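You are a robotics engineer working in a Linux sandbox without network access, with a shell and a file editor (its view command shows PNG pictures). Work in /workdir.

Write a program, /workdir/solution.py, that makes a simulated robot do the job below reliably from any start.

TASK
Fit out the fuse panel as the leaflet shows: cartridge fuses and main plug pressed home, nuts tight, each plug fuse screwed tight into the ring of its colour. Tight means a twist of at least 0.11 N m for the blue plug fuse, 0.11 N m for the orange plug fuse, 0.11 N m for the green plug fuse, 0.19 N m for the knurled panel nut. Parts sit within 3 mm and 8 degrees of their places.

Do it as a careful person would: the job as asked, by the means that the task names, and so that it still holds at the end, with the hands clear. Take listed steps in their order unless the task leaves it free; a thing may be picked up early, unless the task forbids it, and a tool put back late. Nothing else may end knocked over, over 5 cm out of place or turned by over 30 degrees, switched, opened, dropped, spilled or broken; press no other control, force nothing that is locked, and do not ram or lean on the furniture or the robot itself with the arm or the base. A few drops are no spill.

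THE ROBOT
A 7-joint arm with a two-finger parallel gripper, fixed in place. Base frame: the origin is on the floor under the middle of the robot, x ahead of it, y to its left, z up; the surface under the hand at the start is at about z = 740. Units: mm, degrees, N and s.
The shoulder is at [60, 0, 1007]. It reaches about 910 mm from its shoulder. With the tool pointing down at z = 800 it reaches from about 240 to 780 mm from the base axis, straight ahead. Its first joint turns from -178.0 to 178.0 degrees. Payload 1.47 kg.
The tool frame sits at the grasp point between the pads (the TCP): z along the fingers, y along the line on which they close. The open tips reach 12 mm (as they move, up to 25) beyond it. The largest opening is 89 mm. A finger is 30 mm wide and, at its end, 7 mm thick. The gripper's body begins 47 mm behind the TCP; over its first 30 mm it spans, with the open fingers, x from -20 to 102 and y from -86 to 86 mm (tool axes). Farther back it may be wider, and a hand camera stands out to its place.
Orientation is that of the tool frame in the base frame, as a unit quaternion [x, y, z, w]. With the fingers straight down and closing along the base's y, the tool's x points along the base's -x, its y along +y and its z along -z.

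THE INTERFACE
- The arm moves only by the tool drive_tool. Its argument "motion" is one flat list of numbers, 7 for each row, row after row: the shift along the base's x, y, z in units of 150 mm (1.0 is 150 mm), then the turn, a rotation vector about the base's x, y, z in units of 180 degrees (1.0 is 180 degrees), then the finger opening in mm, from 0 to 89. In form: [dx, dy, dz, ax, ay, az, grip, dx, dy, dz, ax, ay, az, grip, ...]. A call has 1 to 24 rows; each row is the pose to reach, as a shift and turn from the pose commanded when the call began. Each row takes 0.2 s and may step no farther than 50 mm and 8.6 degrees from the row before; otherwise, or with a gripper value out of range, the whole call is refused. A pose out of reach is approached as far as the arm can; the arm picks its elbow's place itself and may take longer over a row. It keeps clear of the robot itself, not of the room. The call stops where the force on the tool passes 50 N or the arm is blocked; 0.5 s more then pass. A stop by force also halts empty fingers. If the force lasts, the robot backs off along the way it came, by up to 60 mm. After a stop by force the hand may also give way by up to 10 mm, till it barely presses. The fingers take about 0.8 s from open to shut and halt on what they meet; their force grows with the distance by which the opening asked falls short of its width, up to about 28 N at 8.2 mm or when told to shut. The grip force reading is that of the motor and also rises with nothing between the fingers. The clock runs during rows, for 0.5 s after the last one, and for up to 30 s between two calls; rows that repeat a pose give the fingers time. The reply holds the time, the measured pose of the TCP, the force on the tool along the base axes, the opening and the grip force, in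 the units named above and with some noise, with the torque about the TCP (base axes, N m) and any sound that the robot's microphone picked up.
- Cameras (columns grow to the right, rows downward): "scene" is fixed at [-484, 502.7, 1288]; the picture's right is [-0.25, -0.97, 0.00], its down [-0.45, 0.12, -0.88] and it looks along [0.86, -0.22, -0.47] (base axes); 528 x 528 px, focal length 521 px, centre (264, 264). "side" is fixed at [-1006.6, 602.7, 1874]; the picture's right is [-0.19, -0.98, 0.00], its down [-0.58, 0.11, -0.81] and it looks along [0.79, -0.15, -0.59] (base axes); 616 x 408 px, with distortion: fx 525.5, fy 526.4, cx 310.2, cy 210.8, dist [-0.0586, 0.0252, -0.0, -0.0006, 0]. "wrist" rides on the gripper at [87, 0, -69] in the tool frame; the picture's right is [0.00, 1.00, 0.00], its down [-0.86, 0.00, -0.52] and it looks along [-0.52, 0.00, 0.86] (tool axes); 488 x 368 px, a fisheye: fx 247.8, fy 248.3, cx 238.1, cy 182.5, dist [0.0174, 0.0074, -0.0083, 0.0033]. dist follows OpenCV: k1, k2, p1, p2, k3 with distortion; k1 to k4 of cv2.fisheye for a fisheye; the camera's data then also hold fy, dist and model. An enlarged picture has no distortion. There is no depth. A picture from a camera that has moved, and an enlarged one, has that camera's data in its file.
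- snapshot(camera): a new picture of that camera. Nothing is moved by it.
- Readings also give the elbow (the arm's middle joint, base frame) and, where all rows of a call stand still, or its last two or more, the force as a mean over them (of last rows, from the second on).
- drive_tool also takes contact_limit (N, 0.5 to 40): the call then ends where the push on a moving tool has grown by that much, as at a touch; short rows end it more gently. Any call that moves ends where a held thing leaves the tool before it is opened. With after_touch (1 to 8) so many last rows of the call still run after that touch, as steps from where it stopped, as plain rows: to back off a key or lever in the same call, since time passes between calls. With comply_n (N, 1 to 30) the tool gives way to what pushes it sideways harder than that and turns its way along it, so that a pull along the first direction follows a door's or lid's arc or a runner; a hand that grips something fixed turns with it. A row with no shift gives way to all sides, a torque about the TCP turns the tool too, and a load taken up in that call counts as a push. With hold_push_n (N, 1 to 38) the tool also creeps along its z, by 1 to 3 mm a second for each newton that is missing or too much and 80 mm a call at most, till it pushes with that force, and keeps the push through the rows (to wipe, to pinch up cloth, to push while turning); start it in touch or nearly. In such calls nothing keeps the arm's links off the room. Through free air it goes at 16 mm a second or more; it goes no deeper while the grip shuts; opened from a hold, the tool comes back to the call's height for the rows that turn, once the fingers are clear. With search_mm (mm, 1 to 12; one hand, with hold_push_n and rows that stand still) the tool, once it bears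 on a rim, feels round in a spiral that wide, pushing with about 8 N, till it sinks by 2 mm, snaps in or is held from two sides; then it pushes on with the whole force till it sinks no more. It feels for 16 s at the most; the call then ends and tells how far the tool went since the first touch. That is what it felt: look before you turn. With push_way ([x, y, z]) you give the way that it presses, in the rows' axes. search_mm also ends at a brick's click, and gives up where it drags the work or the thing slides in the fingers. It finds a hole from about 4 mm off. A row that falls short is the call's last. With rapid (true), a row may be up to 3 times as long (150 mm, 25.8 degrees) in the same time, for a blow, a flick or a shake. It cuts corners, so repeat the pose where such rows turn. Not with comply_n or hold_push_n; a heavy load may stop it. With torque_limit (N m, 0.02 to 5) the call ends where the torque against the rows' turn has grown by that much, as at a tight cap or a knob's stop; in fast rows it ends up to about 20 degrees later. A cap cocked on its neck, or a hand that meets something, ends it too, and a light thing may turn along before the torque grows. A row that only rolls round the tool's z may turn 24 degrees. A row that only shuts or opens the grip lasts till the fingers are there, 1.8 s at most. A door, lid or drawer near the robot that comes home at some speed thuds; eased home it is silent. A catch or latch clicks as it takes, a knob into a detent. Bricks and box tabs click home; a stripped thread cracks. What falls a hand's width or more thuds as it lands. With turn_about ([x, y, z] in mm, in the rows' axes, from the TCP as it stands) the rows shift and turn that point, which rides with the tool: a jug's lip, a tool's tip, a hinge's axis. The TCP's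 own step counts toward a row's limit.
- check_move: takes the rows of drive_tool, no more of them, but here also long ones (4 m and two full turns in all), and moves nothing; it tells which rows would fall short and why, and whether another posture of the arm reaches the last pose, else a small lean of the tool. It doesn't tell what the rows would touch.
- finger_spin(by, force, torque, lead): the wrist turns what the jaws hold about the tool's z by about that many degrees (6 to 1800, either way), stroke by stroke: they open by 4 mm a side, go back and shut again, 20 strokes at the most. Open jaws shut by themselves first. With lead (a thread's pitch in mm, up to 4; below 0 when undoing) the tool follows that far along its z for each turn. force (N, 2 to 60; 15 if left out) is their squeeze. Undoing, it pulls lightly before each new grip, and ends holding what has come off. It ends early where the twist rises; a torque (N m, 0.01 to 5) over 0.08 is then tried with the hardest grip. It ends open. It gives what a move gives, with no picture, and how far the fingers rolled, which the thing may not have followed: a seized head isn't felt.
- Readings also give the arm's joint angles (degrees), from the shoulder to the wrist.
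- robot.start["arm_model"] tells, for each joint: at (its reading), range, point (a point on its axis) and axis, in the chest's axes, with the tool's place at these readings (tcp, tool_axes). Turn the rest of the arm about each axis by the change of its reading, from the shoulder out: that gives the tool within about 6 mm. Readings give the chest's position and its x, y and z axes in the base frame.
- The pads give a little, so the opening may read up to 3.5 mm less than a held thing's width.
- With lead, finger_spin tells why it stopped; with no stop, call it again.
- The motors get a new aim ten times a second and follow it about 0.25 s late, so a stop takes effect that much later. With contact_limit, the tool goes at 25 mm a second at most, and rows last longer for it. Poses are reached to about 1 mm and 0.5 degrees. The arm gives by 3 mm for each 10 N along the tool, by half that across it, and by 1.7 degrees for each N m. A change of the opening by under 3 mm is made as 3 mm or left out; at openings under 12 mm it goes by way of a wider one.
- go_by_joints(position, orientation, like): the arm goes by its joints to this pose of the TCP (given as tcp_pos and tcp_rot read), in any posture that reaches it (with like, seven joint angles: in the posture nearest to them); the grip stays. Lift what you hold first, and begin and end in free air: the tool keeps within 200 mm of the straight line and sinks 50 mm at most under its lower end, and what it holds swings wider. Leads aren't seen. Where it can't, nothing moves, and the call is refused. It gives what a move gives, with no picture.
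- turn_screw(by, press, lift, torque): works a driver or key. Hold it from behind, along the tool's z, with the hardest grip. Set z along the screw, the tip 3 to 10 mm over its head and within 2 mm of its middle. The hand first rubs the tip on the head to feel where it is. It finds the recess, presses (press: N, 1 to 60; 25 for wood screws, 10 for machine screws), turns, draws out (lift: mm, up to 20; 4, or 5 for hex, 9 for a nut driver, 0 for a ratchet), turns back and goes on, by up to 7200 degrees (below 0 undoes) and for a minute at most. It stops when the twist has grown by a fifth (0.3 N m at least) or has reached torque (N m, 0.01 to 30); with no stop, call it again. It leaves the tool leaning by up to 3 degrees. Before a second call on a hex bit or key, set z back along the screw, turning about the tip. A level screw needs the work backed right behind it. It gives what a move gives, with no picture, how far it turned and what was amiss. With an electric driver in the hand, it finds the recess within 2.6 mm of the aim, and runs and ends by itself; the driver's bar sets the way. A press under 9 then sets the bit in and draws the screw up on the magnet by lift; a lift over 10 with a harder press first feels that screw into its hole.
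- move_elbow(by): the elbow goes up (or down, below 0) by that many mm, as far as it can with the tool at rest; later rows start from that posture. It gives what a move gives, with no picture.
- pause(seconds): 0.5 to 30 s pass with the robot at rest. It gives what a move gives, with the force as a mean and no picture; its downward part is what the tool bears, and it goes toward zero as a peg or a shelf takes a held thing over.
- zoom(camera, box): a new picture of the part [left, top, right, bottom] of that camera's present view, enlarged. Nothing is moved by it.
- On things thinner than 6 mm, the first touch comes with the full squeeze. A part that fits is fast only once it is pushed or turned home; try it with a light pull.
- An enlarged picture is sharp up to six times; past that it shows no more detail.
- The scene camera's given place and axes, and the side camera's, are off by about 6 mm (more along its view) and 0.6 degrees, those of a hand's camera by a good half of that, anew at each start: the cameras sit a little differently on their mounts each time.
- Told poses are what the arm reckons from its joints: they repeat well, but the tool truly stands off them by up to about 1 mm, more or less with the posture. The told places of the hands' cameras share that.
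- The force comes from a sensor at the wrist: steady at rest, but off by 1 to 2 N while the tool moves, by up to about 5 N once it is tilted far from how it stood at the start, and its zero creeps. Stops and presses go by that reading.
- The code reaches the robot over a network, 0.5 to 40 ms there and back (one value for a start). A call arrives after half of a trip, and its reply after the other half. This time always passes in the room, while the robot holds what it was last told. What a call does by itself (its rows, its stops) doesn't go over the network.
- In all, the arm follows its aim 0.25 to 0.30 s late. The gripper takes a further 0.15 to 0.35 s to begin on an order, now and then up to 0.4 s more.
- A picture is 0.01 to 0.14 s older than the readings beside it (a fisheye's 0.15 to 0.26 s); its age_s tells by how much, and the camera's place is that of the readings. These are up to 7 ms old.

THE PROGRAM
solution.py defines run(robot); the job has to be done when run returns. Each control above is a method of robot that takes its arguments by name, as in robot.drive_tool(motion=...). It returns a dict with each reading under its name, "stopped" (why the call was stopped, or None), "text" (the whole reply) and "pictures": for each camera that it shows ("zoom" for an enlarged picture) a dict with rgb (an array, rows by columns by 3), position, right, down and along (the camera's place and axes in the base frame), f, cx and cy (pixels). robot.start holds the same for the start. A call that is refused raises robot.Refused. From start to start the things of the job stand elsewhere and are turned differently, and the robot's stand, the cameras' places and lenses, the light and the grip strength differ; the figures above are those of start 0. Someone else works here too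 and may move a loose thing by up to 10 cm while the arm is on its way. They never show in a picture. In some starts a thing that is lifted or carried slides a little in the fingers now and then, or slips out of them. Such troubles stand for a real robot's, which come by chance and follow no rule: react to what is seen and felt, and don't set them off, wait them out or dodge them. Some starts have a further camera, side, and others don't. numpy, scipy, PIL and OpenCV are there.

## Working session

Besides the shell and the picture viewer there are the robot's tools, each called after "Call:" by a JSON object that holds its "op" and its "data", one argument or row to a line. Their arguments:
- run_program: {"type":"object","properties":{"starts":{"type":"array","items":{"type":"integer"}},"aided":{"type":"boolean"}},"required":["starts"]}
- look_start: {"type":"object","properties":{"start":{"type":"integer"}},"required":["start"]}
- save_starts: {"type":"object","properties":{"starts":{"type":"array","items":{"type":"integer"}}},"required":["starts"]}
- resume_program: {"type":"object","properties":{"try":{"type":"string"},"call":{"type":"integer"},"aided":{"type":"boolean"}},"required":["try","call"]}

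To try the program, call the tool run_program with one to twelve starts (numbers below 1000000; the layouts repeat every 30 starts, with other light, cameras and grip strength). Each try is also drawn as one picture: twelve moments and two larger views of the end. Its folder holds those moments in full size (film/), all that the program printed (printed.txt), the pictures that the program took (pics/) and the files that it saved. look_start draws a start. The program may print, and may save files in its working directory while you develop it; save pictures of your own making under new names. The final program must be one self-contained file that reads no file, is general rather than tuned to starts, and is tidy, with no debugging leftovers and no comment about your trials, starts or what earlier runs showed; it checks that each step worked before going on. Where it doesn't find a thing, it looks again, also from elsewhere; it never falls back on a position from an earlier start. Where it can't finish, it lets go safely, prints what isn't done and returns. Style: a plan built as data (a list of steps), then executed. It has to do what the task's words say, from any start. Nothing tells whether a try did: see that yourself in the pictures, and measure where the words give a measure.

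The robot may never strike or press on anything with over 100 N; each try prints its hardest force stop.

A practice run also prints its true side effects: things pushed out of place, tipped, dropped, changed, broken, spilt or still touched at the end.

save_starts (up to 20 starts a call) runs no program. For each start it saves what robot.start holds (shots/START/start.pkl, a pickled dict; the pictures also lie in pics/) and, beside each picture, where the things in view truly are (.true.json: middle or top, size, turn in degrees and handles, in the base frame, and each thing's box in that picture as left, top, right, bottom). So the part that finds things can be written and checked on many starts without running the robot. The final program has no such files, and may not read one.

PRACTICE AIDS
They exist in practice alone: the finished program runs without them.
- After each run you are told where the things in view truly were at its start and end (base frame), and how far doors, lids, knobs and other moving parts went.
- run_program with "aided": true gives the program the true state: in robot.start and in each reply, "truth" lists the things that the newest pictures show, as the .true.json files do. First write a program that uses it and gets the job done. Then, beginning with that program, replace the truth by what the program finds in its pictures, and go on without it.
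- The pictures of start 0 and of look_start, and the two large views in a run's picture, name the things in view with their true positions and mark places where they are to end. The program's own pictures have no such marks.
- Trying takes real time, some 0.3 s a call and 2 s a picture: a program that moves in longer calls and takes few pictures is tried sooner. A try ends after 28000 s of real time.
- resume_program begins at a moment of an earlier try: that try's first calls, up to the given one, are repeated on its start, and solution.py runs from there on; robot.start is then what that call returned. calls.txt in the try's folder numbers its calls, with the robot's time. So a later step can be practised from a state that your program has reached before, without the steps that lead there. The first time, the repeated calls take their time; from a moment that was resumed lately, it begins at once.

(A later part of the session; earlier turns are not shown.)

```bash
cd /workdir; cat src/g_handling.py
```

```text
# ---------------------------------------------------------------- finding, taking and carrying parts

@dataclass(eq=False)
class Load:
    """What the hand carries, and its pose in the tool's frame."""
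    kind: Kind
    held: np.ndarray
    width: float
    origin: np.ndarray
    prospects: np.ndarray


def measure(kind, shape, guesses, views, limit, spread=(5, 5, 5, 12, 12, 12), axes=None):
    """A part's pose near one of the guesses, and how sure it is."""
    keep_measure(kind, shape, guesses, views, limit, spread, axes)  #DEV
    if kind is PANEL_COVER:
        pose, quality = refine(shape, guesses[0], views, spread, (limit * 0.6, 6, 4, 2, 1.2, 0.8, 0.6), axes=axes)
    else:
        pose, quality = recognise(shape, guesses, views, limit, spread, axes)
    draw(kind.name, views, shape, pose, kind is not PANEL_COVER)  #DEV
    return pose, quality


def rate(tools, widths, gap, terrain, cost):
    """Adds, to the cost of each tool pose (a row for each width), that of the crowding there."""
    cost = cost.copy()
    for width in set(widths):
        chosen = np.isfinite(cost) & (np.array(widths) == width)[:, None]
        cost[chosen] += terrain.crowding(tools[chosen], width, gap)
    return cost


def cheapest(cost):
    return np.unravel_index(np.argmin(cost), cost.shape)


class Handler:
    """Looks over the bench, and takes, carries and sets down its parts."""

    RELEASE = 7.0  # by how much the fingers open to let go
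    STANDOFF = 55.0
    DROP = 6.0  # how high over the bench a part may be let go

    def __init__(self, robot):
        self.arm = Arm(robot)
        self.camera = Camera(self.arm)
        self.bench = self.load = None
        self.surveys, self.bad_grips = 0, []

    # ---- getting about

    def hub(self):
        """The hand's pose high over the front of the work, with free air all round."""
        return from_stance(np.r_[carry(self.bench.panel, (-40, -170, 230)), 0, 0, np.clip(self.arm.stance[5], -90, 90)])

    def room(self, terrain, tools):
        if not self.load:
            return terrain.room(tools, max(self.arm.opening, self.arm.width), terrain.easy)
        return np.minimum(terrain.room(tools, self.load.width, terrain.easy),
                          terrain.above(terrain.easy, tools @ self.load.held, self.load.kind.cloud))

    def raised(self, values, level, inward):
        """The stance with the hand and its load at least this high, and moved toward the hub."""
        tool = from_stance(values)
        points = carry(self.load.held, self.load.kind.points) if self.load else np.array([[0, 0, 25]])
        lift = max(0, BENCH + level - carry(tool, points)[:, 2].min())
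        way = (self.hub()[:3, 3] - values[:3]) * (1, 1, 0)
        tool = shift(*UP * lift + unit(way) * min(inward, np.linalg.norm(way))) @ tool
        return np.r_[within_reach(from_stance(np.r_[tool[:3, 3], values[3:]]))[:3, 3], values[3:]]

    def route(self, goal):
        """The shortest of a few ways to the goal that keeps clear of everything."""
        terrain = self.bench.terrain()
        start, end = self.arm.stance, stance(goal)
        wanted = min(14, self.room(terrain, np.array([self.arm.aim, goal])).min()) - 1.5
        routes = []
        for level, inward in itertools.product((0, 55, 80, 130, 190), (0, 70, 160, 600)):
            routes.append([start, self.raised(start, level, 0), self.raised(start, level, inward),
                           self.raised(end, level, inward), self.raised(end, level, 0), end])
        for stops in sorted(routes, key=lambda stops: len(glide(stops))):
            rows = np.array(glide(stops, 12))
            if self.room(terrain, rows).min() >= wanted and posture(rows)[0].max() < LONGEST_STRETCH:
                return glide(stops)
        raise Trouble('there is no clear way')

    def travel(self, goal, rest=1):
        self.arm.raise_elbow()
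        if self.arm.askew > 65 and self.arm.drive(self.route(self.hub())):
            self.arm.unwind()
        if not self.arm.drive(self.route(goal) + [goal] * rest):
            raise Trouble(f'the arm did not get there ({self.arm.reply["stopped"] or "out of reach"})')

    def withdraw(self):
        """Backs the hand away along its fingers, and lifts it."""
        goal = within_reach(shift(z=12) @ self.arm.pose @ shift(z=-32))
        if not self.arm.reach(goal, contact_limit=12):
            raise Trouble('the hand is caught')

    # ---- looking

    def begin(self):
        """Finds the work, takes the hand to a safe place over it and learns how its camera sits."""
        arm, camera = self.arm, self.camera
        fixed = [View(picture, Eye(picture)) for name, picture in arm.reply['pictures'].items() if name != 'wrist']
        views = [camera.first] + fixed
        score, cover = find_cover_roughly(views)
        for turn in (70, 70, 70):
            log('cover roughly', score, cover[:3, 3], bearing(cover[:3, 0]))  #DEV
            if score > 0.15:
                break
            here = arm.stance
            drawn_in = np.r_[here[:3] - 0.15 * (here[:3] - SHOULDER) * (1, 1, 0), here[3:]]
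            arm.drive(glide([here, drawn_in, drawn_in - np.sign(here[5]) * turn * np.eye(6)[5]]))
            score, cover = find_cover_roughly([camera.snapshot()] + fixed)
        if cover[:3, 1] @ outward(cover[:3, 3]) < 0:
            cover = cover @ spin(z=180)
        self.bench = bench = Bench(cover @ shift(0, 175, -3))
        here, end = arm.stance, stance(self.overhead(-40, -110))
        aside = np.r_[here[:3] + np.clip((end[:3] - here[:3]) * (1, 1, 0), -70, 70), here[3:]]
        over = np.r_[end[:2], max(here[2], end[2]), 0, 0, end[5]]
        arm.fingers(50)
        if not arm.drive(glide([here, aside, over])):
            raise Trouble('the arm could not leave its start')
        if max(abs(arm.joints[2]), abs(arm.joints[4]) - 20) > 35:
            arm.unwind()
        arm.fingers(89)
        arm.drive(glide([arm.stance, end]) + [from_stance(end)] * 2)
        view = camera.snapshot()
        camera.eye.learn_wood(view.picture['rgb'].reshape(-1, 3))
        bench.search_panel([view], range(0, 360, 6))

    def overhead(self, x, y):
        """The pose in which the camera looks straight down on this place of the panel's frame."""
        tool = self.bench.panel @ spin(z=90) @ DOWN @ spin(y=31)
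        return within_reach(self.camera.aimed_at(carry(self.bench.panel, (x, y, 0)), tool, 380))

    def sweep(self):
        """Pictures of the whole work place from above, taken from other spots each time."""
        aside, back = ((0, -80), (-45, -40), (25, -125))[self.surveys % 3]
        self.surveys += 1
        stations = [self.overhead(x + aside, back) for x in (-340, -200, -60, 80, 220)]
        if apart(self.arm.aim, stations[-1]) < apart(self.arm.aim, stations[0]):
            stations.reverse()
        self.arm.fingers(89)
        views = []
        for station in stations:
            self.travel(station)
            views.append(self.camera.snapshot())
        return views

    def calibrate(self, views):
        bench, camera = self.bench, self.camera
        middle = carry(bench.panel, (-10, 0, 30))
        for turn, lean in ((0, 0), (90, 0), (90, 31), (180, 0)):
            tool = bench.panel @ spin(z=turn) @ DOWN @ spin(y=lean)
            self.travel(within_reach(camera.aimed_at(middle, tool, 240 + lean)), rest=2)
            views = views + [camera.close_up(middle, 130)]
        for _ in range(2):
            bench.panel, fit = calibrate(camera.eye, bench.panel_shape(), bench.panel, views)
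        log('calibrated', fit, six(camera.eye.fix), bench.panel[:3, 3], bearing(bench.panel[:3, 0]))  #DEV
        if fit < 0.45:
            raise Trouble('the panel is not seen clearly')
        camera.calibrated = True

    def survey(self):
        """Learns anew where everything is."""
        bench = self.bench
        views = self.sweep()
        if not self.camera.calibrated:
            self.camera.eye.learn_wood(np.vstack([view.picture['rgb'].reshape(-1, 3) for view in views]))
            bench.search_panel(views, range(-9, 10, 3))
            bench.map_room(views)
            self.calibrate(views)
            bench.map_room(views)
        for view in views:
            view.cover += bench.screens
        if bench.follow_panel(views) is None:
            bench.search_panel(views, range(-30, 31, 4))
            bench.follow_panel(views)
        bench.map_things(views)
        bench.spot_parts(views)
        bench.map_spots(views)
        keep('survey', views, bench)  #DEV

    def look_at(self, point, radius, unlike=None):
        """A close picture of the point, from another side than the view `unlike`."""
        arm, terrain, around = self.arm, self.bench.terrain(), self.bench.terrain(but=point)
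        across = np.cross(outward(point), UP)
        tools = np.array([
            self.camera.aimed_at(point, spin(*across * lean) @ spin(z=yaw) @ DOWN, distance + 0.5 * radius)
            for lean in (0, 15, 30, 42) for yaw in range(0, 360, 20) for distance in (170, 235)])
        eyes = (tools @ self.camera.mount)[:, :3, 3]
        moves = np.array([stance(tool) for tool in tools]) - arm.stance
        cost = (strain(tools) + np.linalg.norm(moves * (0.05, 0.05, 0.05, 0.2, 0.2, 0.2), axis=1)
                + 60 * ramp(angle(eyes - point, UP), 38, 65) + 0.05 * np.linalg.norm(eyes - point, axis=1))
        if unlike is not None:
            cost += 100 * ramp(angle(eyes - point, unlike.pose[:3, 3] - point), 36, 10)
        for index, eye in enumerate(eyes):
            sight = point + np.outer(range(30, 160, 6), unit(eye - point))
            cost[index] += 60 * (around.above(around.close, np.eye(4), sight)[0] < 4)
        cost[terrain.room(tools, 70, terrain.easy) < 15] = np.inf
        if not np.isfinite(cost.min()):
            raise Trouble('there is no place to look from')
        arm.fingers(70)
        self.travel(tools[np.argmin(cost)], rest=2)
        return self.camera.close_up(point, radius)

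    def examine(self, kind, point):
        """The pose of a part of this kind near the point, from two pictures; None if there is none."""
        views, pose = [], None
        for limit, enough in ((24, 0.3), (10, 0.5)):
            views.append(self.look_at(point, kind.radius + limit + 8, *views))
            known = [] if pose is None else [pose]
            for tried in (kind.usual, kind.usual + kind.others):
                pose, quality = measure(kind, kind.shape, known + [shift(*point) @ turn for turn in tried], views, limit)
                if quality > 0.75:
                    break
            log('examine', kind.name, quality, report(self, kind, pose))  #DEV
            if quality < enough:
                return None
            point = pose[:3, 3]
        return kind.tidy(pose)

    def examine_cover(self, pose):
        first = self.look_at(pose[:3, 3], 150)
        views = [first, self.look_at(pose[:3, 3], 150, first)]
        pose, fit = measure(PANEL_COVER, COVER, [pose], views, 15, (5, 5, 4, 2, 2, 3))
        log('examine cover', fit, report(self, PANEL_COVER, pose))  #DEV
        return (pose if fit > 0.45 else None), views

    def locate(self, kind):
        """The pose of a loose part of this kind."""
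        bench = self.bench
        if kind is PANEL_COVER and bench.cover is not None:
            bench.cover, _ = self.examine_cover(bench.cover)
            if bench.cover is not None:
                return bench.cover
        sightings = sorted((seen for seen in bench.sightings if seen.kind is kind), key=lambda seen: -seen.contrast)
        for sighting in [seen for seen in sightings[:3] if seen.contrast > 0.4 * sightings[0].contrast]:
            point = np.r_[sighting.point[:2], bench.terrain().rest_height(sighting.point) + kind.stature / 2]
            try:
                pose = self.examine(kind, point)
            except Trouble:
                if self.arm.reply['stopped']:
                    raise
                pose = None
            if pose is not None and not bench.is_fitted(pose[:3, 3]):
                sighting.point = pose[:3, 3]
                return pose
            bench.sightings.remove(sighting)
            bench.barren.append(point)
        raise Trouble(f'the {kind.name} is not where it was seen')

    # ---- taking hold

    def seat_costs(self, kind, holds, widths, seat, terrain):
        """For each way of holding (the tool in the part's frame) and each twin: the tool at the seat, and its cost."""
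        tools = seat @ np.array(kind.twins)[None] @ np.array(holds)[:, None]
        _, roll, lean, _ = posture(tools)
        cost = strain(shift(z=kind.entry + 3) @ tools) + (0.1 * roll if len(kind.twins) > 2 else 0)
        cost[lean > kind.lean] = np.inf
        return tools, rate(shift(z=kind.inside) @ tools, widths, self.RELEASE, terrain, cost)

    def prospects(self, kind, seat, terrain):
        """What it costs to take a part, by each of its grips, to its seat (first row) and to each of its rests."""
        rows = [self.seat_costs(kind, kind.holds, kind.widths, seat, terrain)[1].min(axis=1)]
        for rank, tilt in enumerate(kind.rests):
            tools = shift(z=self.DROP) @ kind.resting(tilt)[None] @ kind.holds[:, None]
            lean = angle(tools[..., :3, 2], -UP)
            cost = np.where(lean < MOST_LEAN - 1, 150 + 150 * rank + 0.5 * lean, np.inf)
            rows.append(rate(tools, kind.widths, self.RELEASE, BARE_FLOOR, cost).min(axis=1))
        return np.array(rows)

    def choose_grip(self, kind, pose, onward, terrain):
        """The best grip on a part, given what each grip will cost from there on: the tool, its width and gap."""
        widths, tools = kind.widths, pose @ np.array(kind.twins)[None] @ kind.holds[:, None]
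        cost = ((onward + [grip.cost for grip in kind.grips])[:, None] + 90 * np.abs(tools[..., 2, 1])
                + (strain(tools) + strain(tools @ shift(z=-self.STANDOFF))) / 2
                + 0.03 * np.abs(posture(tools)[1] - self.arm.stance[5]))
        for tool in self.bad_grips:
            if apart(tool, pose) < 45:
                cost += 50 * ramp(np.sum(tools[..., :3, :3] * tool[:3, :3], axis=(-2, -1)), 2.2, 3)
        gaps = (16, 8)
        cost = np.array([rate(tools, widths, gap, terrain, cost + 32 - 2 * gap) for gap in gaps])
        if not np.isfinite(cost.min()):
            raise Trouble(f'the {kind.name} cannot be gripped where it lies')
        gap, grip, twin = cheapest(cost)
        log('grip', 'cost', cost.min(), 'onward', onward[grip], 'width', widths[grip], 'gap', gaps[gap], 'pitch', angle(kind.holds[grip][:3, 2], -UP), 'posture', np.array(posture(tools[grip, twin])))  #DEV
        return tools[grip, twin], widths[grip], gaps[gap]

    def close_on(self, tool, width):
        """Moves the open fingers in to this pose, feeling for anything in the way, and shuts them."""
        arm = self.arm
        if arm.reach(tool @ shift(z=-22), 12, contact_limit=5) and arm.reach(tool @ shift(z=-7), 3, contact_limit=4):
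            arm.reach(tool, 1.5, contact_limit=4)
        if apart(arm.pose, tool) > 2.5:
            raise Trouble('the fingers met something')
        self.shut_on(width)

    def shut_on(self, width):
        self.arm.fingers(0)
        if not -3.5 < self.arm.width - width < 2.5:
            raise Trouble('the fingers did not close on the part')

    def pick(self, kind, pose, seat):
        arm, terrain = self.arm, self.bench.terrain(but=pose[:3, 3])
        prospects = self.prospects(kind, seat, terrain)
        tool, width, gap = self.choose_grip(kind, pose, prospects.min(axis=0), terrain)
        arm.fingers(width + gap)
        self.travel(tool @ shift(z=-self.STANDOFF), rest=2)
        view = self.camera.close_up(pose[:3, 3], kind.radius + 14)
        again, quality = measure(kind, kind.shape, [pose], [view], 10, (3, 3, 0.25, 1, 1, 3))
        log('hover', quality, again[:3, 3] - pose[:3, 3])  #DEV
        if quality < 0.45 or apart(again, pose) > 5:
            raise Trouble(f'the {kind.name} has moved')
        again = frame(again[:3, 3], pose[:3, :3]) if kind.round else again
        self.bad_grips.append(tool)
        self.close_on(again @ inverse(pose) @ tool, width)
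        held = inverse(arm.pose) @ again
        anchor = carry(inverse(tool) @ pose, (0, 0, 0))
        self.load = Load(kind, shift(y=anchor[1] - held[1, 3]) @ held, width, again, prospects)
        self.bench.forget(pose[:3, 3])
        if kind is PANEL_COVER:
            self.bench.cover = None
            self.bench.sightings = [seen for seen in self.bench.sightings if not within_outline(seen.point, pose)]
        if not arm.reach(within_reach(shift(z=36) @ arm.pose), 12, contact_limit=9) or not arm.holding:
            raise Trouble(f'the {kind.name} did not come up')
        self.bad_grips.pop()

    def check_load(self):
        """Sees how the load sits in the fingers."""
        arm, load = self.arm, self.load
        if not arm.holding:
            raise Trouble(f'the {load.kind.name} has slipped out')
        kind, expected = load.kind, arm.pose @ load.held
        view = self.camera.close_up(expected[:3, 3], kind.radius + 12)
        pivot = arm.pose @ shift(z=18)
        level, found = spin(z=bearing(arm.pose[:3, 1]) - 90), []
        for pitches, spread in (([0], (0.8, 0.7, 3, 1.5, 4, 2)), (range(-40, 41, 10), (2, 1, 5, 3, 15, 4))):
            guesses = [pivot @ spin(y=pitch) @ inverse(pivot) @ expected for pitch in sorted(pitches, key=abs)]
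            pose, quality = measure(kind, kind.shape, guesses, [view], 12, spread, level)
            log('in hand', kind.name, quality, six(inverse(pivot) @ (kind.nearest(expected, pose)) @ inverse(expected) @ pivot), 'held', (inverse(arm.pose) @ pose)[:3, 3], report(self, kind, pose))  #DEV
            found.append((quality - 0.025 * min(apart(pose, expected), 6), pose))
            if quality > 0.6 and apart(pose, expected) < 2:
                break
        quality, pose = max(found, key=lambda entry: entry[0])
        if quality < 0.2:
            raise Trouble(f'the {kind.name} is not seen in the hand')
        load.held = inverse(arm.pose) @ kind.nearest(expected, pose)
        return view

    # ---- letting go

    def let_go(self):
        self.load = None
        if self.arm.opening == 0:
            self.arm.fingers(self.arm.width + self.RELEASE)
        self.withdraw()

    def bare_spots(self, terrain):
        """Places on the bench with room for the load, near where it came from and well within reach."""
        origin, panel = self.load.origin, self.bench.panel
        if self.load.kind is PANEL_COVER:
            level = shift(*origin[:2, 3], panel[2, 3]) @ spin(z=bearing(origin[:3, 0]))
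            return np.array([level if origin[2, 3] < BENCH + 10 else panel @ shift(y=-175)])
        spots, wood = map(np.array, zip(*self.bench.spots))
        taken = terrain.above(terrain.easy, spots, lathe((0, 0), (15, 0), (30, 0), (45, 0), sides=12)) < -1
        way, stretch = (np.linalg.norm(spots[:, :3, 3] - at, axis=1) for at in (origin[:3, 3], SHOULDER))
        spots = spots[np.argsort(way + 5 * np.maximum(0, stretch - 630) + 600 * (1 - wood) + 1e4 * taken)[:40:3]]
        return np.array([spot @ spin(z=heading) for spot in spots for heading in range(0, 360, 30)])

    def next_grip_cost(self, rank, places, terrain):
        """How hard it would be to get further with the load, once it lies at these places in this rest."""
        kind = self.load.kind
        useful = np.isfinite(self.load.prospects[:rank + 1]).any(axis=0)
        tools, widths = kind.resting(kind.rests[rank])[None] @ kind.holds[useful, None], kind.widths[useful]
        lean = angle(tools[..., :3, 2], -UP) + 200 * np.abs(tools[..., 2, 1])
        ease = rate(tools, widths, 8, BARE_FLOOR, np.where(lean < MOST_LEAN, lean / 5, np.inf))
        grip, twin = np.unravel_index(np.argsort(ease, axis=None)[:8], ease.shape)
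        tools = places[None] @ tools[grip, twin, None]
        cost = strain(tools) + strain(tools @ shift(z=-self.STANDOFF)) + ease[grip, twin, None]
        return rate(tools, widths[grip], 8, terrain, cost).min(axis=0, initial=150)

    def resting_place(self):
        """The tool's pose that sets the load down where it can best be taken up again."""
        load, terrain = self.load, self.bench.terrain()
        places = self.bare_spots(terrain)
        for rank, tilt in enumerate(load.kind.rests):
            tools = places[:, None] @ load.kind.resting(tilt)[None] @ inverse(load.held)
            cost = (strain(shift(z=25) @ tools) + 0.05 * np.abs(posture(tools)[1] - self.arm.stance[5])
                    + 0.03 * np.linalg.norm(tools[..., :3, 3] - self.arm.pose[:3, 3], axis=-1))
            if np.isfinite(cost).any():
                cost += self.next_grip_cost(rank, places, terrain)[:, None]
                cost = rate(shift(z=self.DROP) @ tools, [load.width] * len(tools), self.RELEASE, terrain, cost)
            if np.isfinite(cost).any():
                log('rest', tilt, cost.min())  #DEV
                return tools[cheapest(cost)]
        raise Trouble(f'there is no place to set the {load.kind.name} down')

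    def set_down(self):
        arm, load = self.arm, self.load
        self.travel(shift(z=28) @ self.resting_place(), rest=2)
        self.check_load()
        tool = self.resting_place()
        self.travel(shift(z=22) @ tool, rest=0)
        arm.reach(shift(z=5) @ tool, 6, contact_limit=4)
        arm.reach(shift(z=-4) @ tool, 1.3, contact_limit=3)
        pose = arm.pose @ load.held
        log('set down', report(self, load.kind, pose))  #DEV
        self.let_go()
        if load.kind is PANEL_COVER:
            self.bench.cover = pose
        else:
            self.bench.sightings.append(Sighting(load.kind, pose[:3, 3], 2.0))

    def free_hand(self):
        """Ends with an empty hand, clear of the work, whatever it was doing."""
        arm = self.arm
        arm.rest()
        if self.load and arm.holding:
            try:
                arm.reach(within_reach(shift(z=25) @ arm.pose), 10, contact_limit=9)
                self.set_down()
                return
            except Trouble as trouble:
                print(f'  while setting it down: {trouble}')
                if arm.holding:
                    arm.reach(shift(z=-150) @ arm.pose, 3, contact_limit=3)
        self.let_go()
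```

```bash
cd /workdir; cat src/h_fitting.py
```

```text
# ---------------------------------------------------------------- fitting parts to the panel

@dataclass(frozen=True)
class Press:
    force: float


@dataclass(frozen=True)
class Screw:
    pitch: float
    torque: float
    lift: float  # how far the open fingers must rise to swing clear of the part's neighbours


@dataclass(frozen=True, eq=False)
class Step:
    title: str
    kind: Optional[Kind]  # None for the plug fuse of the ring's colour
    seat: np.ndarray  # the part's final pose in the panel's frame
    fasten: Union[Press, Screw, None] = None


class Fitter(Handler):
    """Carries out the steps of a plan."""

    ATTEMPTS = 7
    STROKE_END = 168.0  # the last joint's angle at the end of a stroke
    HOME = 2.5  # how far above its seat a fitted part may be measured

    def insert(self, step):
        """Puts the load into its seat and returns its pose there, or None if this grip will not do."""
        arm, bench, kind, load = self.arm, self.bench, step.kind, self.load
        for _ in range(3):
            seat = bench.panel @ step.seat
            tools, cost = self.seat_costs(kind, [inverse(load.held)], [load.width], seat, bench.terrain())
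            if not np.isfinite(cost.min()):
                return None
            self.travel(within_reach(shift(z=kind.entry + 24) @ tools[cheapest(cost)]), rest=2)
            view = self.check_load()
            pose, panel = arm.pose @ load.held, bench.panel
            if kind is not PANEL_COVER:
                view = self.camera.snapshot()
                view.cover.append(carry(pose, kind.points))
                panel = bench.follow_panel([view])
                if panel is None:
                    raise Trouble('the panel has moved')
            goal = kind.nearest(pose, panel @ step.seat) @ inverse(load.held)
            keep('insert', [view], bench, step.title, pose, arm.pose)  #DEV
            if np.linalg.norm(turn_between(tools[cheapest(cost)], goal)) < 5 and self.feel_in(kind, goal):
                return arm.pose @ load.held
        raise Trouble(f'the {kind.name} did not go in')

    def feel_in(self, kind, goal):
        """Lowers the load at the goal. If it lands on the rim, tries round the lowest landing so far."""
        arm = self.arm
        grid = spin(z=bearing(goal[:3, 0])) @ np.diag([0.9, 1.0, 1, 1])
        untried = list(carry(grid, [(along, across, 0) for along in range(-6, 7) for across in range(-3, 4)]))
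        lowest = np.array([0, 0, np.inf])
        for _ in range(12):
            untried.sort(key=lambda offset: np.hypot(*(offset - lowest)[:2]))
            trial = shift(*untried.pop(0)) @ goal
            over = shift(z=kind.entry + 2.5) @ trial
            for stop in (within_reach(shift(z=6.5) @ over), shift(z=3) @ over, over):
                if not arm.reach(stop, 8):
                    raise Trouble(f'the {kind.name} did not get over its seat')
            unloaded = arm.force
            start = arm.pose  #DEV
            arm.reach(shift(z=-4) @ trial, 1.3, contact_limit=3.5)
            if not arm.holding:
                raise Trouble(f'the {kind.name} has slipped out')
            log('  felt', (trial - goal)[:2, 3], 'height', arm.pose[2, 3] - goal[2, 3], 'side', (start[:3, 3] - goal[:3, 3])[:2], (arm.pose[:3, 3] - goal[:3, 3])[:2], arm.force)  #DEV
            landing = ((arm.bear(kind.push, unloaded) if kind.push else arm.pose) - goal)[:3, 3]
            if landing[2] < kind.inside:
                return True
            if landing[2] < lowest[2] - 0.4:
                lowest = landing
            arm.reach(shift(z=4) @ arm.pose, 4)
        arm.reach(shift(z=14) @ arm.pose, 7)
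        return False

    def bring(self, step, pose=None):
        """Fetches a part, takes a better hold of it if need be, and puts it into its seat."""
        for _ in range(4):
            pose = self.locate(step.kind) if pose is None else pose
            self.pick(step.kind, pose, self.bench.panel @ step.seat)
            pose = self.insert(step)
            if pose is not None:
                return pose
            self.set_down()
        raise Trouble(f'no grip takes the {step.kind.name} to its seat')

    def upright_tool(self, step, roll):
        """The plain grip, from straight above, on a seated part: the one nearest to this roll."""
        grip = min(step.kind.grips, key=lambda grip: grip.cost)
        tools = self.bench.panel @ step.seat @ np.array(step.kind.twins) @ grip.tool
        _, rolls, lean, _ = posture(tools)
        return tools[np.argmin(np.abs(rolls - roll) + 1000 * ((lean > 3) | (np.abs(rolls) > self.STROKE_END)))], grip.width

    def press(self, step):
        """Presses a part home with the shut fingertips, which also tell how deep it sits."""
        arm = self.arm
        tool, _ = self.upright_tool(step, arm.stance[5])
        crown = carry(self.bench.panel @ step.seat, step.kind.points)[:, 2].max()
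        tool[2, 3] = crown + tip_reach(0)
        self.travel(within_reach(shift(z=26) @ tool), rest=0)
        arm.fingers(0)
        arm.reach(shift(z=14) @ tool, 6, contact_limit=4)
        unloaded, snaps = arm.force, arm.snaps
        arm.reach(shift(z=-4) @ tool, 1.5, contact_limit=4)
        for force in (step.fasten.force, step.fasten.force + 10):
            height = arm.bear(force, unloaded)[2, 3] - tool[2, 3]
            log('  pressed', force, 'height', height, 'snaps', arm.snaps - snaps)  #DEV
            if arm.snaps > snaps:
                break
        self.withdraw()
        if not -3.5 < height < (3.5 if arm.snaps > snaps else 2.2):
            raise Trouble(f'the {step.kind.name} is not pressed home')

    def turn(self, axis, degrees, stride, pitch=0.0, **limits):
        """Turns the gripped part clockwise about the upright through `axis`; returns how far the hand went."""
        arm, before, joint = self.arm, self.arm.pose, self.arm.joints[6]
        start = frame(before[:3, 3], arm.aim[:3, :3])
        if posture(start)[2] < 1.2:
            axis = frame(axis[:3, 3], (start @ DOWN)[:3, :3])
        else:
            stride = min(stride, 8)
        count = max(1, int(np.ceil(degrees / stride)))
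        arm.drive([axis @ shift(z=-pitch * turn / 360) @ spin(z=-turn) @ inverse(axis) @ start
                   for turn in np.arange(1, count + 1) * degrees / count], **limits)
        rolled = arm.joints[6] - joint
        return rolled + wrap(-turn_between(before, arm.pose)[2] - rolled)

    def turn_back(self, point, width, lift):
        """Opens the fingers and brings them square over the point again, with the wrist turned back."""
        arm = self.arm
        arm.fingers(width + self.RELEASE)
        clear = frame(point + lift * UP, plumb(arm.pose)[:3, :3])
        rows = [clear @ spin(z=-15 * row) for row in range(2 * int((arm.joints[6] + self.STROKE_END + 2) // 30) + 1)]
        if arm.drive(line(arm.aim, clear, 11) + rows):
            arm.reach(shift(z=-lift) @ rows[-1], 3, contact_limit=4)
        if np.linalg.norm(arm.pose[:3, 3] - point) > 2.8:
            raise Trouble('the fingers met something')

    def tighten(self, axis, torque, zero):
        """Turns on in small steps while the part resists. True once it has borne more than the torque."""
        twists = []
        while len(twists) < 6 or (len(twists) < 34 and max(twists) > 0.08):
            self.turn(axis, 3, 3)
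            twists.append(self.arm.twist - zero)
            log('    twist', twists[-1], self.arm.joints[6], self.arm.force, self.arm.pose[2, 3])  #DEV
            if sum(twists[-3:]) / 3 > torque + 0.06 or twists[-1] > torque + 0.17:
                return True
        # Where the pads slip over the corners of the head before that, the peaks tell.
        return np.mean(sorted(twists)[-3:]) > torque + 0.03

    def screw(self, step, pose):
        """Turns a part down its thread, stroke by stroke, until it is tight."""
        arm, kind, thread = self.arm, step.kind, step.fasten
        axis = self.bench.panel @ step.seat
        tool, width = self.upright_tool(step, -self.STROKE_END)
        left = pose[2, 3] - axis[2, 3]
        if self.load and posture(arm.pose)[2] < 7 and apart(arm.pose, shift(z=left) @ tool) < 3:
            self.load = None
        else:
            if self.load:
                self.let_go()
            arm.fingers(width + self.RELEASE)
            self.travel(within_reach(shift(z=left + 35) @ tool), rest=0)
            self.close_on(shift(z=left) @ tool, width)
        for _ in range(20):
            room, free = self.STROKE_END - arm.joints[6], (left - 1.5) / thread.pitch * 360
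            degrees, stride = (min(room, free), 16) if free > 20 else (room, 7)
            went = self.turn(axis, degrees, stride, thread.pitch, torque_limit=0.1)
            left -= went * thread.pitch / 360
            log('  stroke', went, 'left', left, 'z', arm.pose[2, 3], 'off', (arm.pose - axis)[:2, 3], arm.force, 'twist', arm.twist, arm.width, arm.reply['grasp_force'], arm.reply['stopped'])  #DEV
            snug = bool(arm.reply['stopped']) or arm.twist > 0.14
            if left < -3.5 or not (snug or went > degrees - 20):
                break
            if snug or degrees > room - 30:
                self.turn_back(tool[:3, 3] + max(left, -1) * UP, width, thread.lift)
                zero = arm.mean_twist() if snug else 0
                self.shut_on(width)
                if snug and self.tighten(axis, thread.torque, zero):
                    self.let_go()
                    return
        raise Trouble(f'the {kind.name} does not get tight')

    def inspect(self, step):
        """The pose of the part on or near the step's seat, or None. It is measured against the panel."""
        bench, kind = self.bench, step.kind
        seat = bench.panel @ step.seat
        if kind is PANEL_COVER:
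            pose, views = self.examine_cover(seat)
            if pose is None:
                return None
            panel = bench.follow_panel(views, PANEL_CASE[:1] + moved(COVER_PLATE[:1], step.seat, True) + PANEL_TOPS)
        else:
            shown = [(look, points) for look, points in kind.shape
                     if seat[2, 3] < BENCH + RIM or carry(seat, points)[:, 2].max() > BENCH + COVER_TOP + 3]
            first = self.look_at(seat[:3, 3] + 8 * UP, kind.radius + 18)
            views = [first, self.look_at(seat[:3, 3] + 8 * UP, kind.radius + 18, first)]
            wide = self.camera.snapshot()
            wide.cover.append(carry(shift(z=3) @ seat, kind.points))
            panel = bench.follow_panel([wide])
            pose, quality = measure(kind, shown, [bench.panel @ step.seat], views, 9, (3, 3, 4, 6, 6, 6))
            log('inspect', quality, report(self, kind, pose))  #DEV
            if quality < 0.4:
                return None
        return kind.tidy(pose if panel is None else bench.panel @ inverse(panel) @ pose)

    def sits(self, step, pose, highest):
        if pose is None:
            return False
        aside, above, askew = step.kind.miss(pose, self.bench.panel @ step.seat)
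        log('  sits', aside, above, askew)  #DEV
        return aside < 2.5 and -3 < above < highest and askew < (2 if step.kind is PANEL_COVER else 7)

    def ring_colour(self, step):
        """The colour of the ring round a socket."""
        middle = self.bench.panel @ shift(*step.seat[:2, 3], COVER_TOP)
        ring = carry(middle, lathe((23.7, 0)))
        views = []
        for _ in range(2):
            views.append(self.look_at(middle[:3, 3], 45, *views))
            shares = {colour: sample(views[-1].look(colour), views[-1].project(ring)).mean() for colour in COLOURS}
            second, best = sorted(shares, key=shares.get)[-2:]
            log('ring', shares)  #DEV
            if shares[best] > shares[second] + 0.25:
                return best
        raise Trouble('the colour of the ring is not clear')

    def attempt(self, step, again):
        bench, kind = self.bench, step.kind
        pose = self.inspect(step) if again else None
        if not self.sits(step, pose, kind.inside if step.fasten else self.HOME):
            pose = self.bring(step, pose)
        if isinstance(step.fasten, Screw):
            self.screw(step, pose)
        elif self.load:
            self.let_go()
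        if isinstance(step.fasten, Press):
            self.press(step)
        bench.fitted[step.title] = (kind, step.seat)
        try:
            pose = self.inspect(step)
        finally:
            del bench.fitted[step.title]
        if not self.sits(step, pose, self.HOME):
            raise Trouble(f'the {kind.name} does not sit right')
        bench.forget(pose[:3, 3])
        bench.fitted[step.title] = (kind, inverse(bench.panel) @ pose)
        if kind is PANEL_COVER:
            bench.cover = None

    def carry_out(self, step):
        """Does one step; after a mishap it frees the hand, looks round again and tries anew."""
        for number in range(self.ATTEMPTS):
            try:
                log('=====', step.title, number)  #DEV
                if number:
                    self.free_hand()
                if self.bench is None:
                    self.begin()
                if number or not self.surveys:
                    self.survey()
                if step.kind is None:
                    step = replace(step, kind=PLUG_FUSES[self.ring_colour(step)])
                self.attempt(step, number > 0)
                return True
            except Trouble as trouble:
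                print(f'{step.title}: {trouble}')
        return False

    def finish(self):
        """Lets go of anything held and takes the hand well clear of the work."""
        try:
            self.free_hand()
            if self.bench is not None:
                self.travel(self.hub())
        except Trouble as trouble:
            print(f'while clearing the hand: {trouble}')


# ---------------------------------------------------------------- the job

PLAN = [
    *[Step(f'cartridge fuse {number}', CARTRIDGE_FUSE, shift(*at, 23) @ spin(y=90), Press(force=15))
      for number, at in enumerate(CLIPS, 1)],
    Step('cover', PANEL_COVER, shift(z=RIM)),
    *[Step(f'nut {number}', PANEL_NUT, shift(*at, 44.3), Screw(pitch=1.0, torque=0.19, lift=0))
      for number, at in enumerate(STUDS, 1)],
    *[Step(f'plug fuse {number}', None, shift(*at, 35), Screw(pitch=3.6, torque=0.11, lift=19))
      for number, at in enumerate(SOCKETS, 1)],
    Step('main plug', PLUG, shift(*MAIN_SOCKET, 45) @ spin(z=90), Press(force=22)),
]


def run(robot):
    fitter = Fitter(robot)
    remaining = list(PLAN)
    remaining = prepare(fitter, remaining)  #DEV
    while remaining and fitter.carry_out(remaining[0]):
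        print(f'done: {remaining.pop(0).title}')
    fitter.finish()
    if remaining:
        print('not done: ' + ', '.join(step.title for step in remaining))
```

```bash
cd /workdir; cat src/f_bench.py src/d_parts.py
```

```text
# ---------------------------------------------------------------- what is known of the bench

LEVEL = (4, 4, 0.01, 0.01, 0.01, 4)  # the spread of something that lies flat


@dataclass(eq=False)
class Sighting:
    kind: Kind
    point: np.ndarray
    contrast: float


def find_cover_roughly(views):
    """Where the cover lies, from pictures taken anywhere, and how sure that is."""
    charts = [Chart([view], shift(380, 150, BENCH + 3), (520, 650), 5) for view in views]
    return best_match(charts, standing_on('wood', COVER_PLATE, 18), range(0, 360, 7))


class Bench:
    """The panel, the things around it and where loose parts were seen."""

    def __init__(self, panel):
        self.panel = panel
        self.cover = None  # its pose, while it lies neither in the hand nor on its seat
        self.fitted = {}  # by step: (kind, pose in the panel's frame)
        self.things = {}  # by name: (shape, pose)
        self.tall, self.screens, self.sightings, self.barren = [], [], [], []
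        self.spots = []  # (pose, how much of the bench's own wood shows round it)

    def chart(self, views, height, step=4):
        return Chart(views, self.panel @ shift(-50, -40, height), (540, 270), step)

    def panel_shape(self):
        lids = [pose for kind, pose in self.fitted.values() if kind is PANEL_COVER]
        shape = PANEL
        if lids:
            shape = PANEL_CASE[:1] + moved(COVER_PLATE, lids[0]) + PANEL_TOPS + moved(COVER_HANDLE, lids[0], True)
        return shape + [piece for kind, pose in self.fitted.values()
                        if kind is not PANEL_COVER and (pose[2, 3] > RIM or not lids)
                        for piece in moved(kind.shape, pose, plain=True)]

    def search_panel(self, views, headings):
        shape = standing_on('wood', [piece for piece in self.panel_shape() if piece[0] != 'dark'], 18)
        score, pose = best_match([self.chart(views, 30)], shape, headings)
        log('search panel', score, pose[:3, 3])  #DEV
        if score < 0.2:
            raise Trouble('the panel is not to be seen')
        self.panel = pose @ shift(z=-30)

    def follow_panel(self, views, shape=None):
        """The panel's pose as these views show it, or None. Keeps its place on the bench up to date."""
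        shape = shape or self.panel_shape()
        pose, fit = refine(shape, self.panel, views, (3, 3, 1.5, 0.25, 0.25, 1),
                           (5, 3.5, 2, 1.2, 0.8, 0.6), axes=self.panel)
        log('follow panel', fit, six(inverse(self.panel) @ pose))  #DEV
        draw('panel', views, shape, pose)  #DEV
        if fit < 0.4:
            return None
        self.panel = shift(*pose[:2, 3], self.panel[2, 3]) @ spin(z=bearing(pose[:3, 0]))
        return pose

    def map_room(self, views):
        """Finds the wall and the leaflet, the two tall things near the work."""
        chart = Chart(views, self.panel @ shift(340, -50), (160, 180), 2)
        rise = cv2.Sobel(cv2.GaussianBlur(chart.look('pale'), (0, 0), 1.5), -1, 1, 0)
        rise *= cv2.erode(chart.seen, np.ones((9, 9)))
        foot = carry(inverse(self.panel), chart.points[np.arange(len(rise)), rise.argmax(axis=1)])
        slope, distance = siegelslopes(foot[:, 0], foot[:, 1])
        wall = self.panel @ shift(distance) @ spin(z=-np.degrees(np.arctan(slope)))
        _, leaflet = best_match([Chart(views, self.panel @ shift(0, 140), (400, 130), 3)],
                                LEAFLET_FOOT, np.arange(-24, 25, 2))
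        leaflet, _ = refine(LEAFLET, leaflet, views, (10, 10, 0.01, 0.01, 0.01, 2), (12, 8, 4, 2))
        unseen = carry(self.panel, slab((-900, 600), (250, 700), (300,)))
        self.tall = [unseen, carry(wall, slab((0, 400), (-700, 700), (900,))),
                     *[carry(leaflet, solid) for solid in LEAFLET_SOLIDS]]
        self.screens = [carry(leaflet, LEAFLET_BODY)]
        log('wall', distance, slope, 'leaflet', six(inverse(self.panel) @ leaflet))  #DEV

    def map_things(self, views):
        """Finds the low things that the hand has to keep clear of, and the cover if it is loose."""
        for name, shape, sign, height, headings in (
                ('board', BOARD, BOARD_SIGN, 21, range(-30, 31, 5)),
                ('block', BLOCK, standing_on(None, BLOCK, 15), 22, range(-42, 45, 7)),
                ('carton', CARTON, standing_on('wood', CARTON, 15), 19, range(-90, 90, 12))):
            score, pose = best_match([self.chart(views, height)], sign, headings)
            guesses = [pose @ shift(z=-height)] if score > 0.25 else []
            guesses += [self.things[name][1]] if name in self.things else []
            if guesses:
                pose, fit = max((refine(shape, guess, views, LEVEL, (12, 8, 5, 3, 2)) for guess in guesses),
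                                key=lambda entry: entry[1])
                if fit > 0.5 or name not in self.things:
                    self.things[name] = (shape, pose)
                log(name, score, fit, six(inverse(self.panel) @ pose))  #DEV
        if all(kind is not PANEL_COVER for kind, _ in self.fitted.values()):
            sign = standing_on(None, COVER_PLATE, 18)
            score, pose = max((best_match([self.chart(views, height, 5)], sign, range(0, 360, 8))
                               for height in (3, COVER_TOP + 5)), key=lambda entry: entry[0])
            pose, fit = refine(COVER, pose @ shift(z=-3), views, (8, 8, 20, 4, 4, 5), (12, 9, 6, 4, 2, 1.5))
            self.cover = pose if fit > 0.4 else None
            log('cover', score, fit, six(inverse(self.panel) @ pose))  #DEV

    def spot_parts(self, views):
        """Lists the places that look like loose parts. What a surer kind explains counts for less."""
        taken = [(kind, (self.panel @ pose)[:3, 3]) for kind, pose in self.fitted.values()]
        self.sightings = []
        for kind in KINDS:
            chart = self.chart(views, 0.7 * kind.stature + 5, 2.5)
            others = [sighting.point for sighting in self.sightings if sighting.contrast > 0.2]
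            for rank, marks in enumerate(kind.marks):
                for contrast, point in sorted(chart.blobs(marks), key=lambda blob: -blob[0])[:6]:
                    known = [at for other, at in taken if other is kind or at[2] > BENCH + COVER_TOP]
                    known += [sighting.point for sighting in self.sightings if sighting.kind is kind]
                    if not near(point, known, 24) and carry(inverse(self.panel), point)[0] > -540:
                        doubt = (rank + within_outline(point, self.panel) + near(point, others, 24)
                                 + 2 * near(point, self.barren, 15))
                        self.sightings.append(Sighting(kind, point, contrast * 0.3 ** doubt))
        log('sightings', [(s.kind.name[:5], round(float(s.contrast), 2), *carry(inverse(self.panel), s.point)[:2].round().astype(int).tolist()) for s in self.sightings if s.contrast > .12])  #DEV

    def map_spots(self, views):
        """Lists the places where a part might be set down."""
        chart = self.chart(views, 0)
        wood = chart.mean('wood', np.ones((17, 17)))
        x, y, _ = np.moveaxis(carry(inverse(self.panel), chart.points[::5, ::5]), 2, 0)
        chosen = (x > -410) & (x < 340) & (y > -180) & (y < 95)
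        self.spots = [(self.panel @ shift(*at), share)
                      for *at, share in zip(x[chosen], y[chosen], wood[::5, ::5][chosen])]

    def is_fitted(self, point):
        return any(np.linalg.norm(carry(self.panel, pose[:3, 3]) - point) < 12 for _, pose in self.fitted.values())

    def forget(self, point):
        self.sightings = [sighting for sighting in self.sightings if not near(sighting.point, [point], 28)]

    def terrain(self, but=None):
        """The map of everything on the bench but the loose part at that place."""
        solids = self.tall + [carry(self.panel, solid) for solid in PANEL_SOLIDS]
        solids += [carry(pose, points) for shape, pose in self.things.values() for _, points in shape]
        placed = [(kind, self.panel @ pose) for kind, pose in self.fitted.values()]
        if self.cover is not None and (but is None or not near(but, [self.cover[:3, 3]], 1)):
            placed.append((PANEL_COVER, self.cover))
        solids += [carry(pose, points) for kind, pose in placed for _, points in kind.shape]
        floor = Terrain(self.panel, solids)
        loose = [lathe((seen.kind.marks[0][0][1] + 5, floor.rest_height(seen.point) + seen.kind.stature),
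                       at=seen.point[:2], sides=12) for seen in self.sightings
                 if seen.contrast > 0.12 and not within_outline(seen.point, self.panel)
                 and (but is None or not near(but, [seen.point], 28))]
        return Terrain(self.panel, solids, loose)


def within_outline(point, pose):
    """Whether the point lies over the panel, or the cover, at this pose."""
    return bool(np.all(np.abs(carry(inverse(pose), point)[:2]) < (152, 66)))


def near(point, others, distance):
    return any(np.hypot(*(point - other)[:2]) < distance for other in others)


# ---------------------------------------------------------------- parts

@dataclass(frozen=True, eq=False)
class Grip:
    """A way to hold a part: the tool's pose in the part's frame."""
    tool: np.ndarray
    width: float
    cost: float


def grips(anchor, width, turns, pitches, depths, slides=(0, -7, 7), natural=0, cost=0.0):
    """Grips round an anchor point, turned about the part's axis and pitched about the closing line."""
    made = []
    for turn, pitch, depth in itertools.product(turns, pitches, depths):
        lean = abs(pitch - natural)
        for slide in slides if lean and depth == depths[0] else (0,):
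            tool = shift(*anchor) @ spin(z=turn) @ spin(y=pitch) @ DOWN @ shift(slide, 0, depth - tip_reach(width))
            oddness = 8 * (lean > 5) + 0.3 * lean + 2 * abs(depth - depths[0]) + abs(slide)
            made.append(Grip(tool, width, cost + oddness))
    return made


def attitudes(tilts, spins=(0,)):
    """Ways to lie on the bench: each tilt toward all sides, with these turns about the own axis."""
    return [spin(z=heading) @ spin(x=tilt) @ spin(z=own) for tilt in tilts for own in spins
            for heading in range(0, 360, 360 if tilt in (0, 180) else 24)]


@dataclass(frozen=True, eq=False)
class Kind:
    name: str
    shape: list
    marks: list  # sets of (look, radius) by which it shows from afar
    usual: list  # attitudes to try first
    others: list
    twins: list  # turns that leave it as it was
    grips: list
    stature: float  # how high it stands on the bench
    lean: float  # how far the tool may lean as it puts the part in
    rests: list  # tilts at which it stays put when set down, the best first
    entry: float  # how far above its seat it first meets the panel
    inside: float  # how far above its seat it is sure to have found its way in
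    push: float = 0.0  # the force that it takes to get there
    round: bool = True

    @cached_property
    def points(self):
        return np.vstack([points for _, points in self.shape])

    @cached_property
    def radius(self):
        return np.linalg.norm(self.points, axis=1).max()

    @cached_property
    def holds(self):
        return np.array([grip.tool for grip in self.grips])

    @cached_property
    def widths(self):
        return np.array([grip.width for grip in self.grips])

    @cached_property
    def cloud(self):
        return np.vstack([scatter(points, 6 if self.radius < 50 else 12) for _, points in self.shape])

    def resting(self, tilt):
        """The poses in which it lies at this tilt on a floor through the origin."""
        lift = -carry(spin(x=tilt), self.points)[:, 2].min()
        return shift(z=lift) @ spin(x=tilt) @ np.array(self.twins)

    def tidy(self, pose):
        """The same pose; a round part is spun so that its x axis is level."""
        if not self.round or abs(pose[2, 2]) > 0.9999:
            return pose
        level = unit(np.cross(UP, pose[:3, 2]))
        return frame(pose[:3, 3], np.c_[level, np.cross(pose[:3, 2], level), pose[:3, 2]])

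    def nearest(self, pose, seat):
        """The pose on the seat that takes the least turning from this one."""
        twins = [seat @ twin for twin in self.twins]
        goal = max(twins, key=lambda twin: np.sum(twin[:3, :3] * pose[:3, :3]))
        if self.round:
            return frame(seat[:3, 3], (swing(pose[:3, 2], goal[:3, 2]) @ pose)[:3, :3])
        return goal

    def miss(self, pose, seat):
        """How far the part is off its seat: sideways, upward, and in degrees."""
        goal = self.nearest(pose, seat)
        off = pose[:3, 3] - goal[:3, 3]
        return np.hypot(*off[:2]), off[2], np.linalg.norm(turn_between(goal, pose))


ALL_ROUND = [spin(z=turn) for turn in range(0, 360, 15)]
ANY_PITCH = range(-170, 181, 10)
PAD_CORNERS = (-11.5, 11.5)

CARTRIDGE_FUSE = Kind(
    'cartridge fuse', CARTRIDGE, marks=[[('red', 10), ('brass', 24)]],
    usual=attitudes([90])[:8], others=attitudes([0, 35, 65]),
    twins=[flip @ twin for flip in (np.eye(4), DOWN) for twin in ALL_ROUND],
    grips=grips((0, 0, 0), 13.7, [0], [86, 94, *range(10, 171, 10)], (2.5, 4), natural=90),
    stature=20, lean=6, rests=[90], entry=9.5, inside=7.7)
PANEL_COVER = Kind(
    'cover', COVER, marks=[], usual=[], others=[], twins=[np.eye(4)],
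    grips=(grips((HANDLE_X, 0, 13), 10, [90, 270], [0], (8,))
           + grips((HANDLE_X, 0, 13), 42.5, [0, 180], [0], (8,), cost=60)),
    stature=22, lean=9, rests=[0], entry=12, inside=4, round=False)
PANEL_NUT = Kind(
    'nut', NUT, marks=[[('steel', 11), ('foreign', 12)], [('shine', 11)]],
    usual=attitudes([0]), others=attitudes([20, 45, 70, 90, 120, 150, 180]), twins=ALL_ROUND,
    grips=(grips((0, 0, 2.5), 23.7, [0], ANY_PITCH, (5.5, 3.5, 1.5))
           + grips((0, 0, 2.5), 23.7, [0], (-140, -50, -40, 40, 50, 140), (1.5,), PAD_CORNERS, cost=10)),
    stature=15, lean=45, rests=[0, 90, 104], entry=8.8, inside=7.5)
PLUG_FUSES = {colour: Kind(
    f'{colour} plug fuse', plug_fuse(colour), marks=[[(colour, 16)]],
    usual=attitudes([0]), others=attitudes([25, 55, 80, 110, 145, 180]), twins=ALL_ROUND,
    grips=(grips((0, 0, 11), 32.9, [0], ANY_PITCH, (5, 3))
           + grips((0, 0, 11), 32.9, [0], (-140, 140), (3,), PAD_CORNERS, cost=10)),
    stature=36, lean=51, rests=[0, 80, 105], entry=19, inside=10) for colour in COLOURS}
PLUG = Kind(
    'main plug', MAIN_PLUG, marks=[[('ruddy', 21), ('black', 21)], [('black', 20)]],
    usual=attitudes([0], range(0, 180, 20)), others=attitudes([38, 125]) + attitudes([38, 75, 125, 180], (45, 90, 135)),
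    twins=[np.eye(4), spin(z=180)],
    grips=(grips((0, 0, 13), 11.8, [0], [0], (7,))
           + grips((0, 0, 14), 11.8, [0], [-20, -10, 10, 20], (3.5,), cost=4)
           + grips((0, 0, -2), 42.6, range(0, 180, 15), ANY_PITCH, (4,), cost=25)),
    stature=44, lean=35, rests=[38, 125], entry=13.5, inside=9.5, push=9, round=False)
KINDS = [CARTRIDGE_FUSE, PLUG, *PLUG_FUSES.values(), PANEL_NUT]
```

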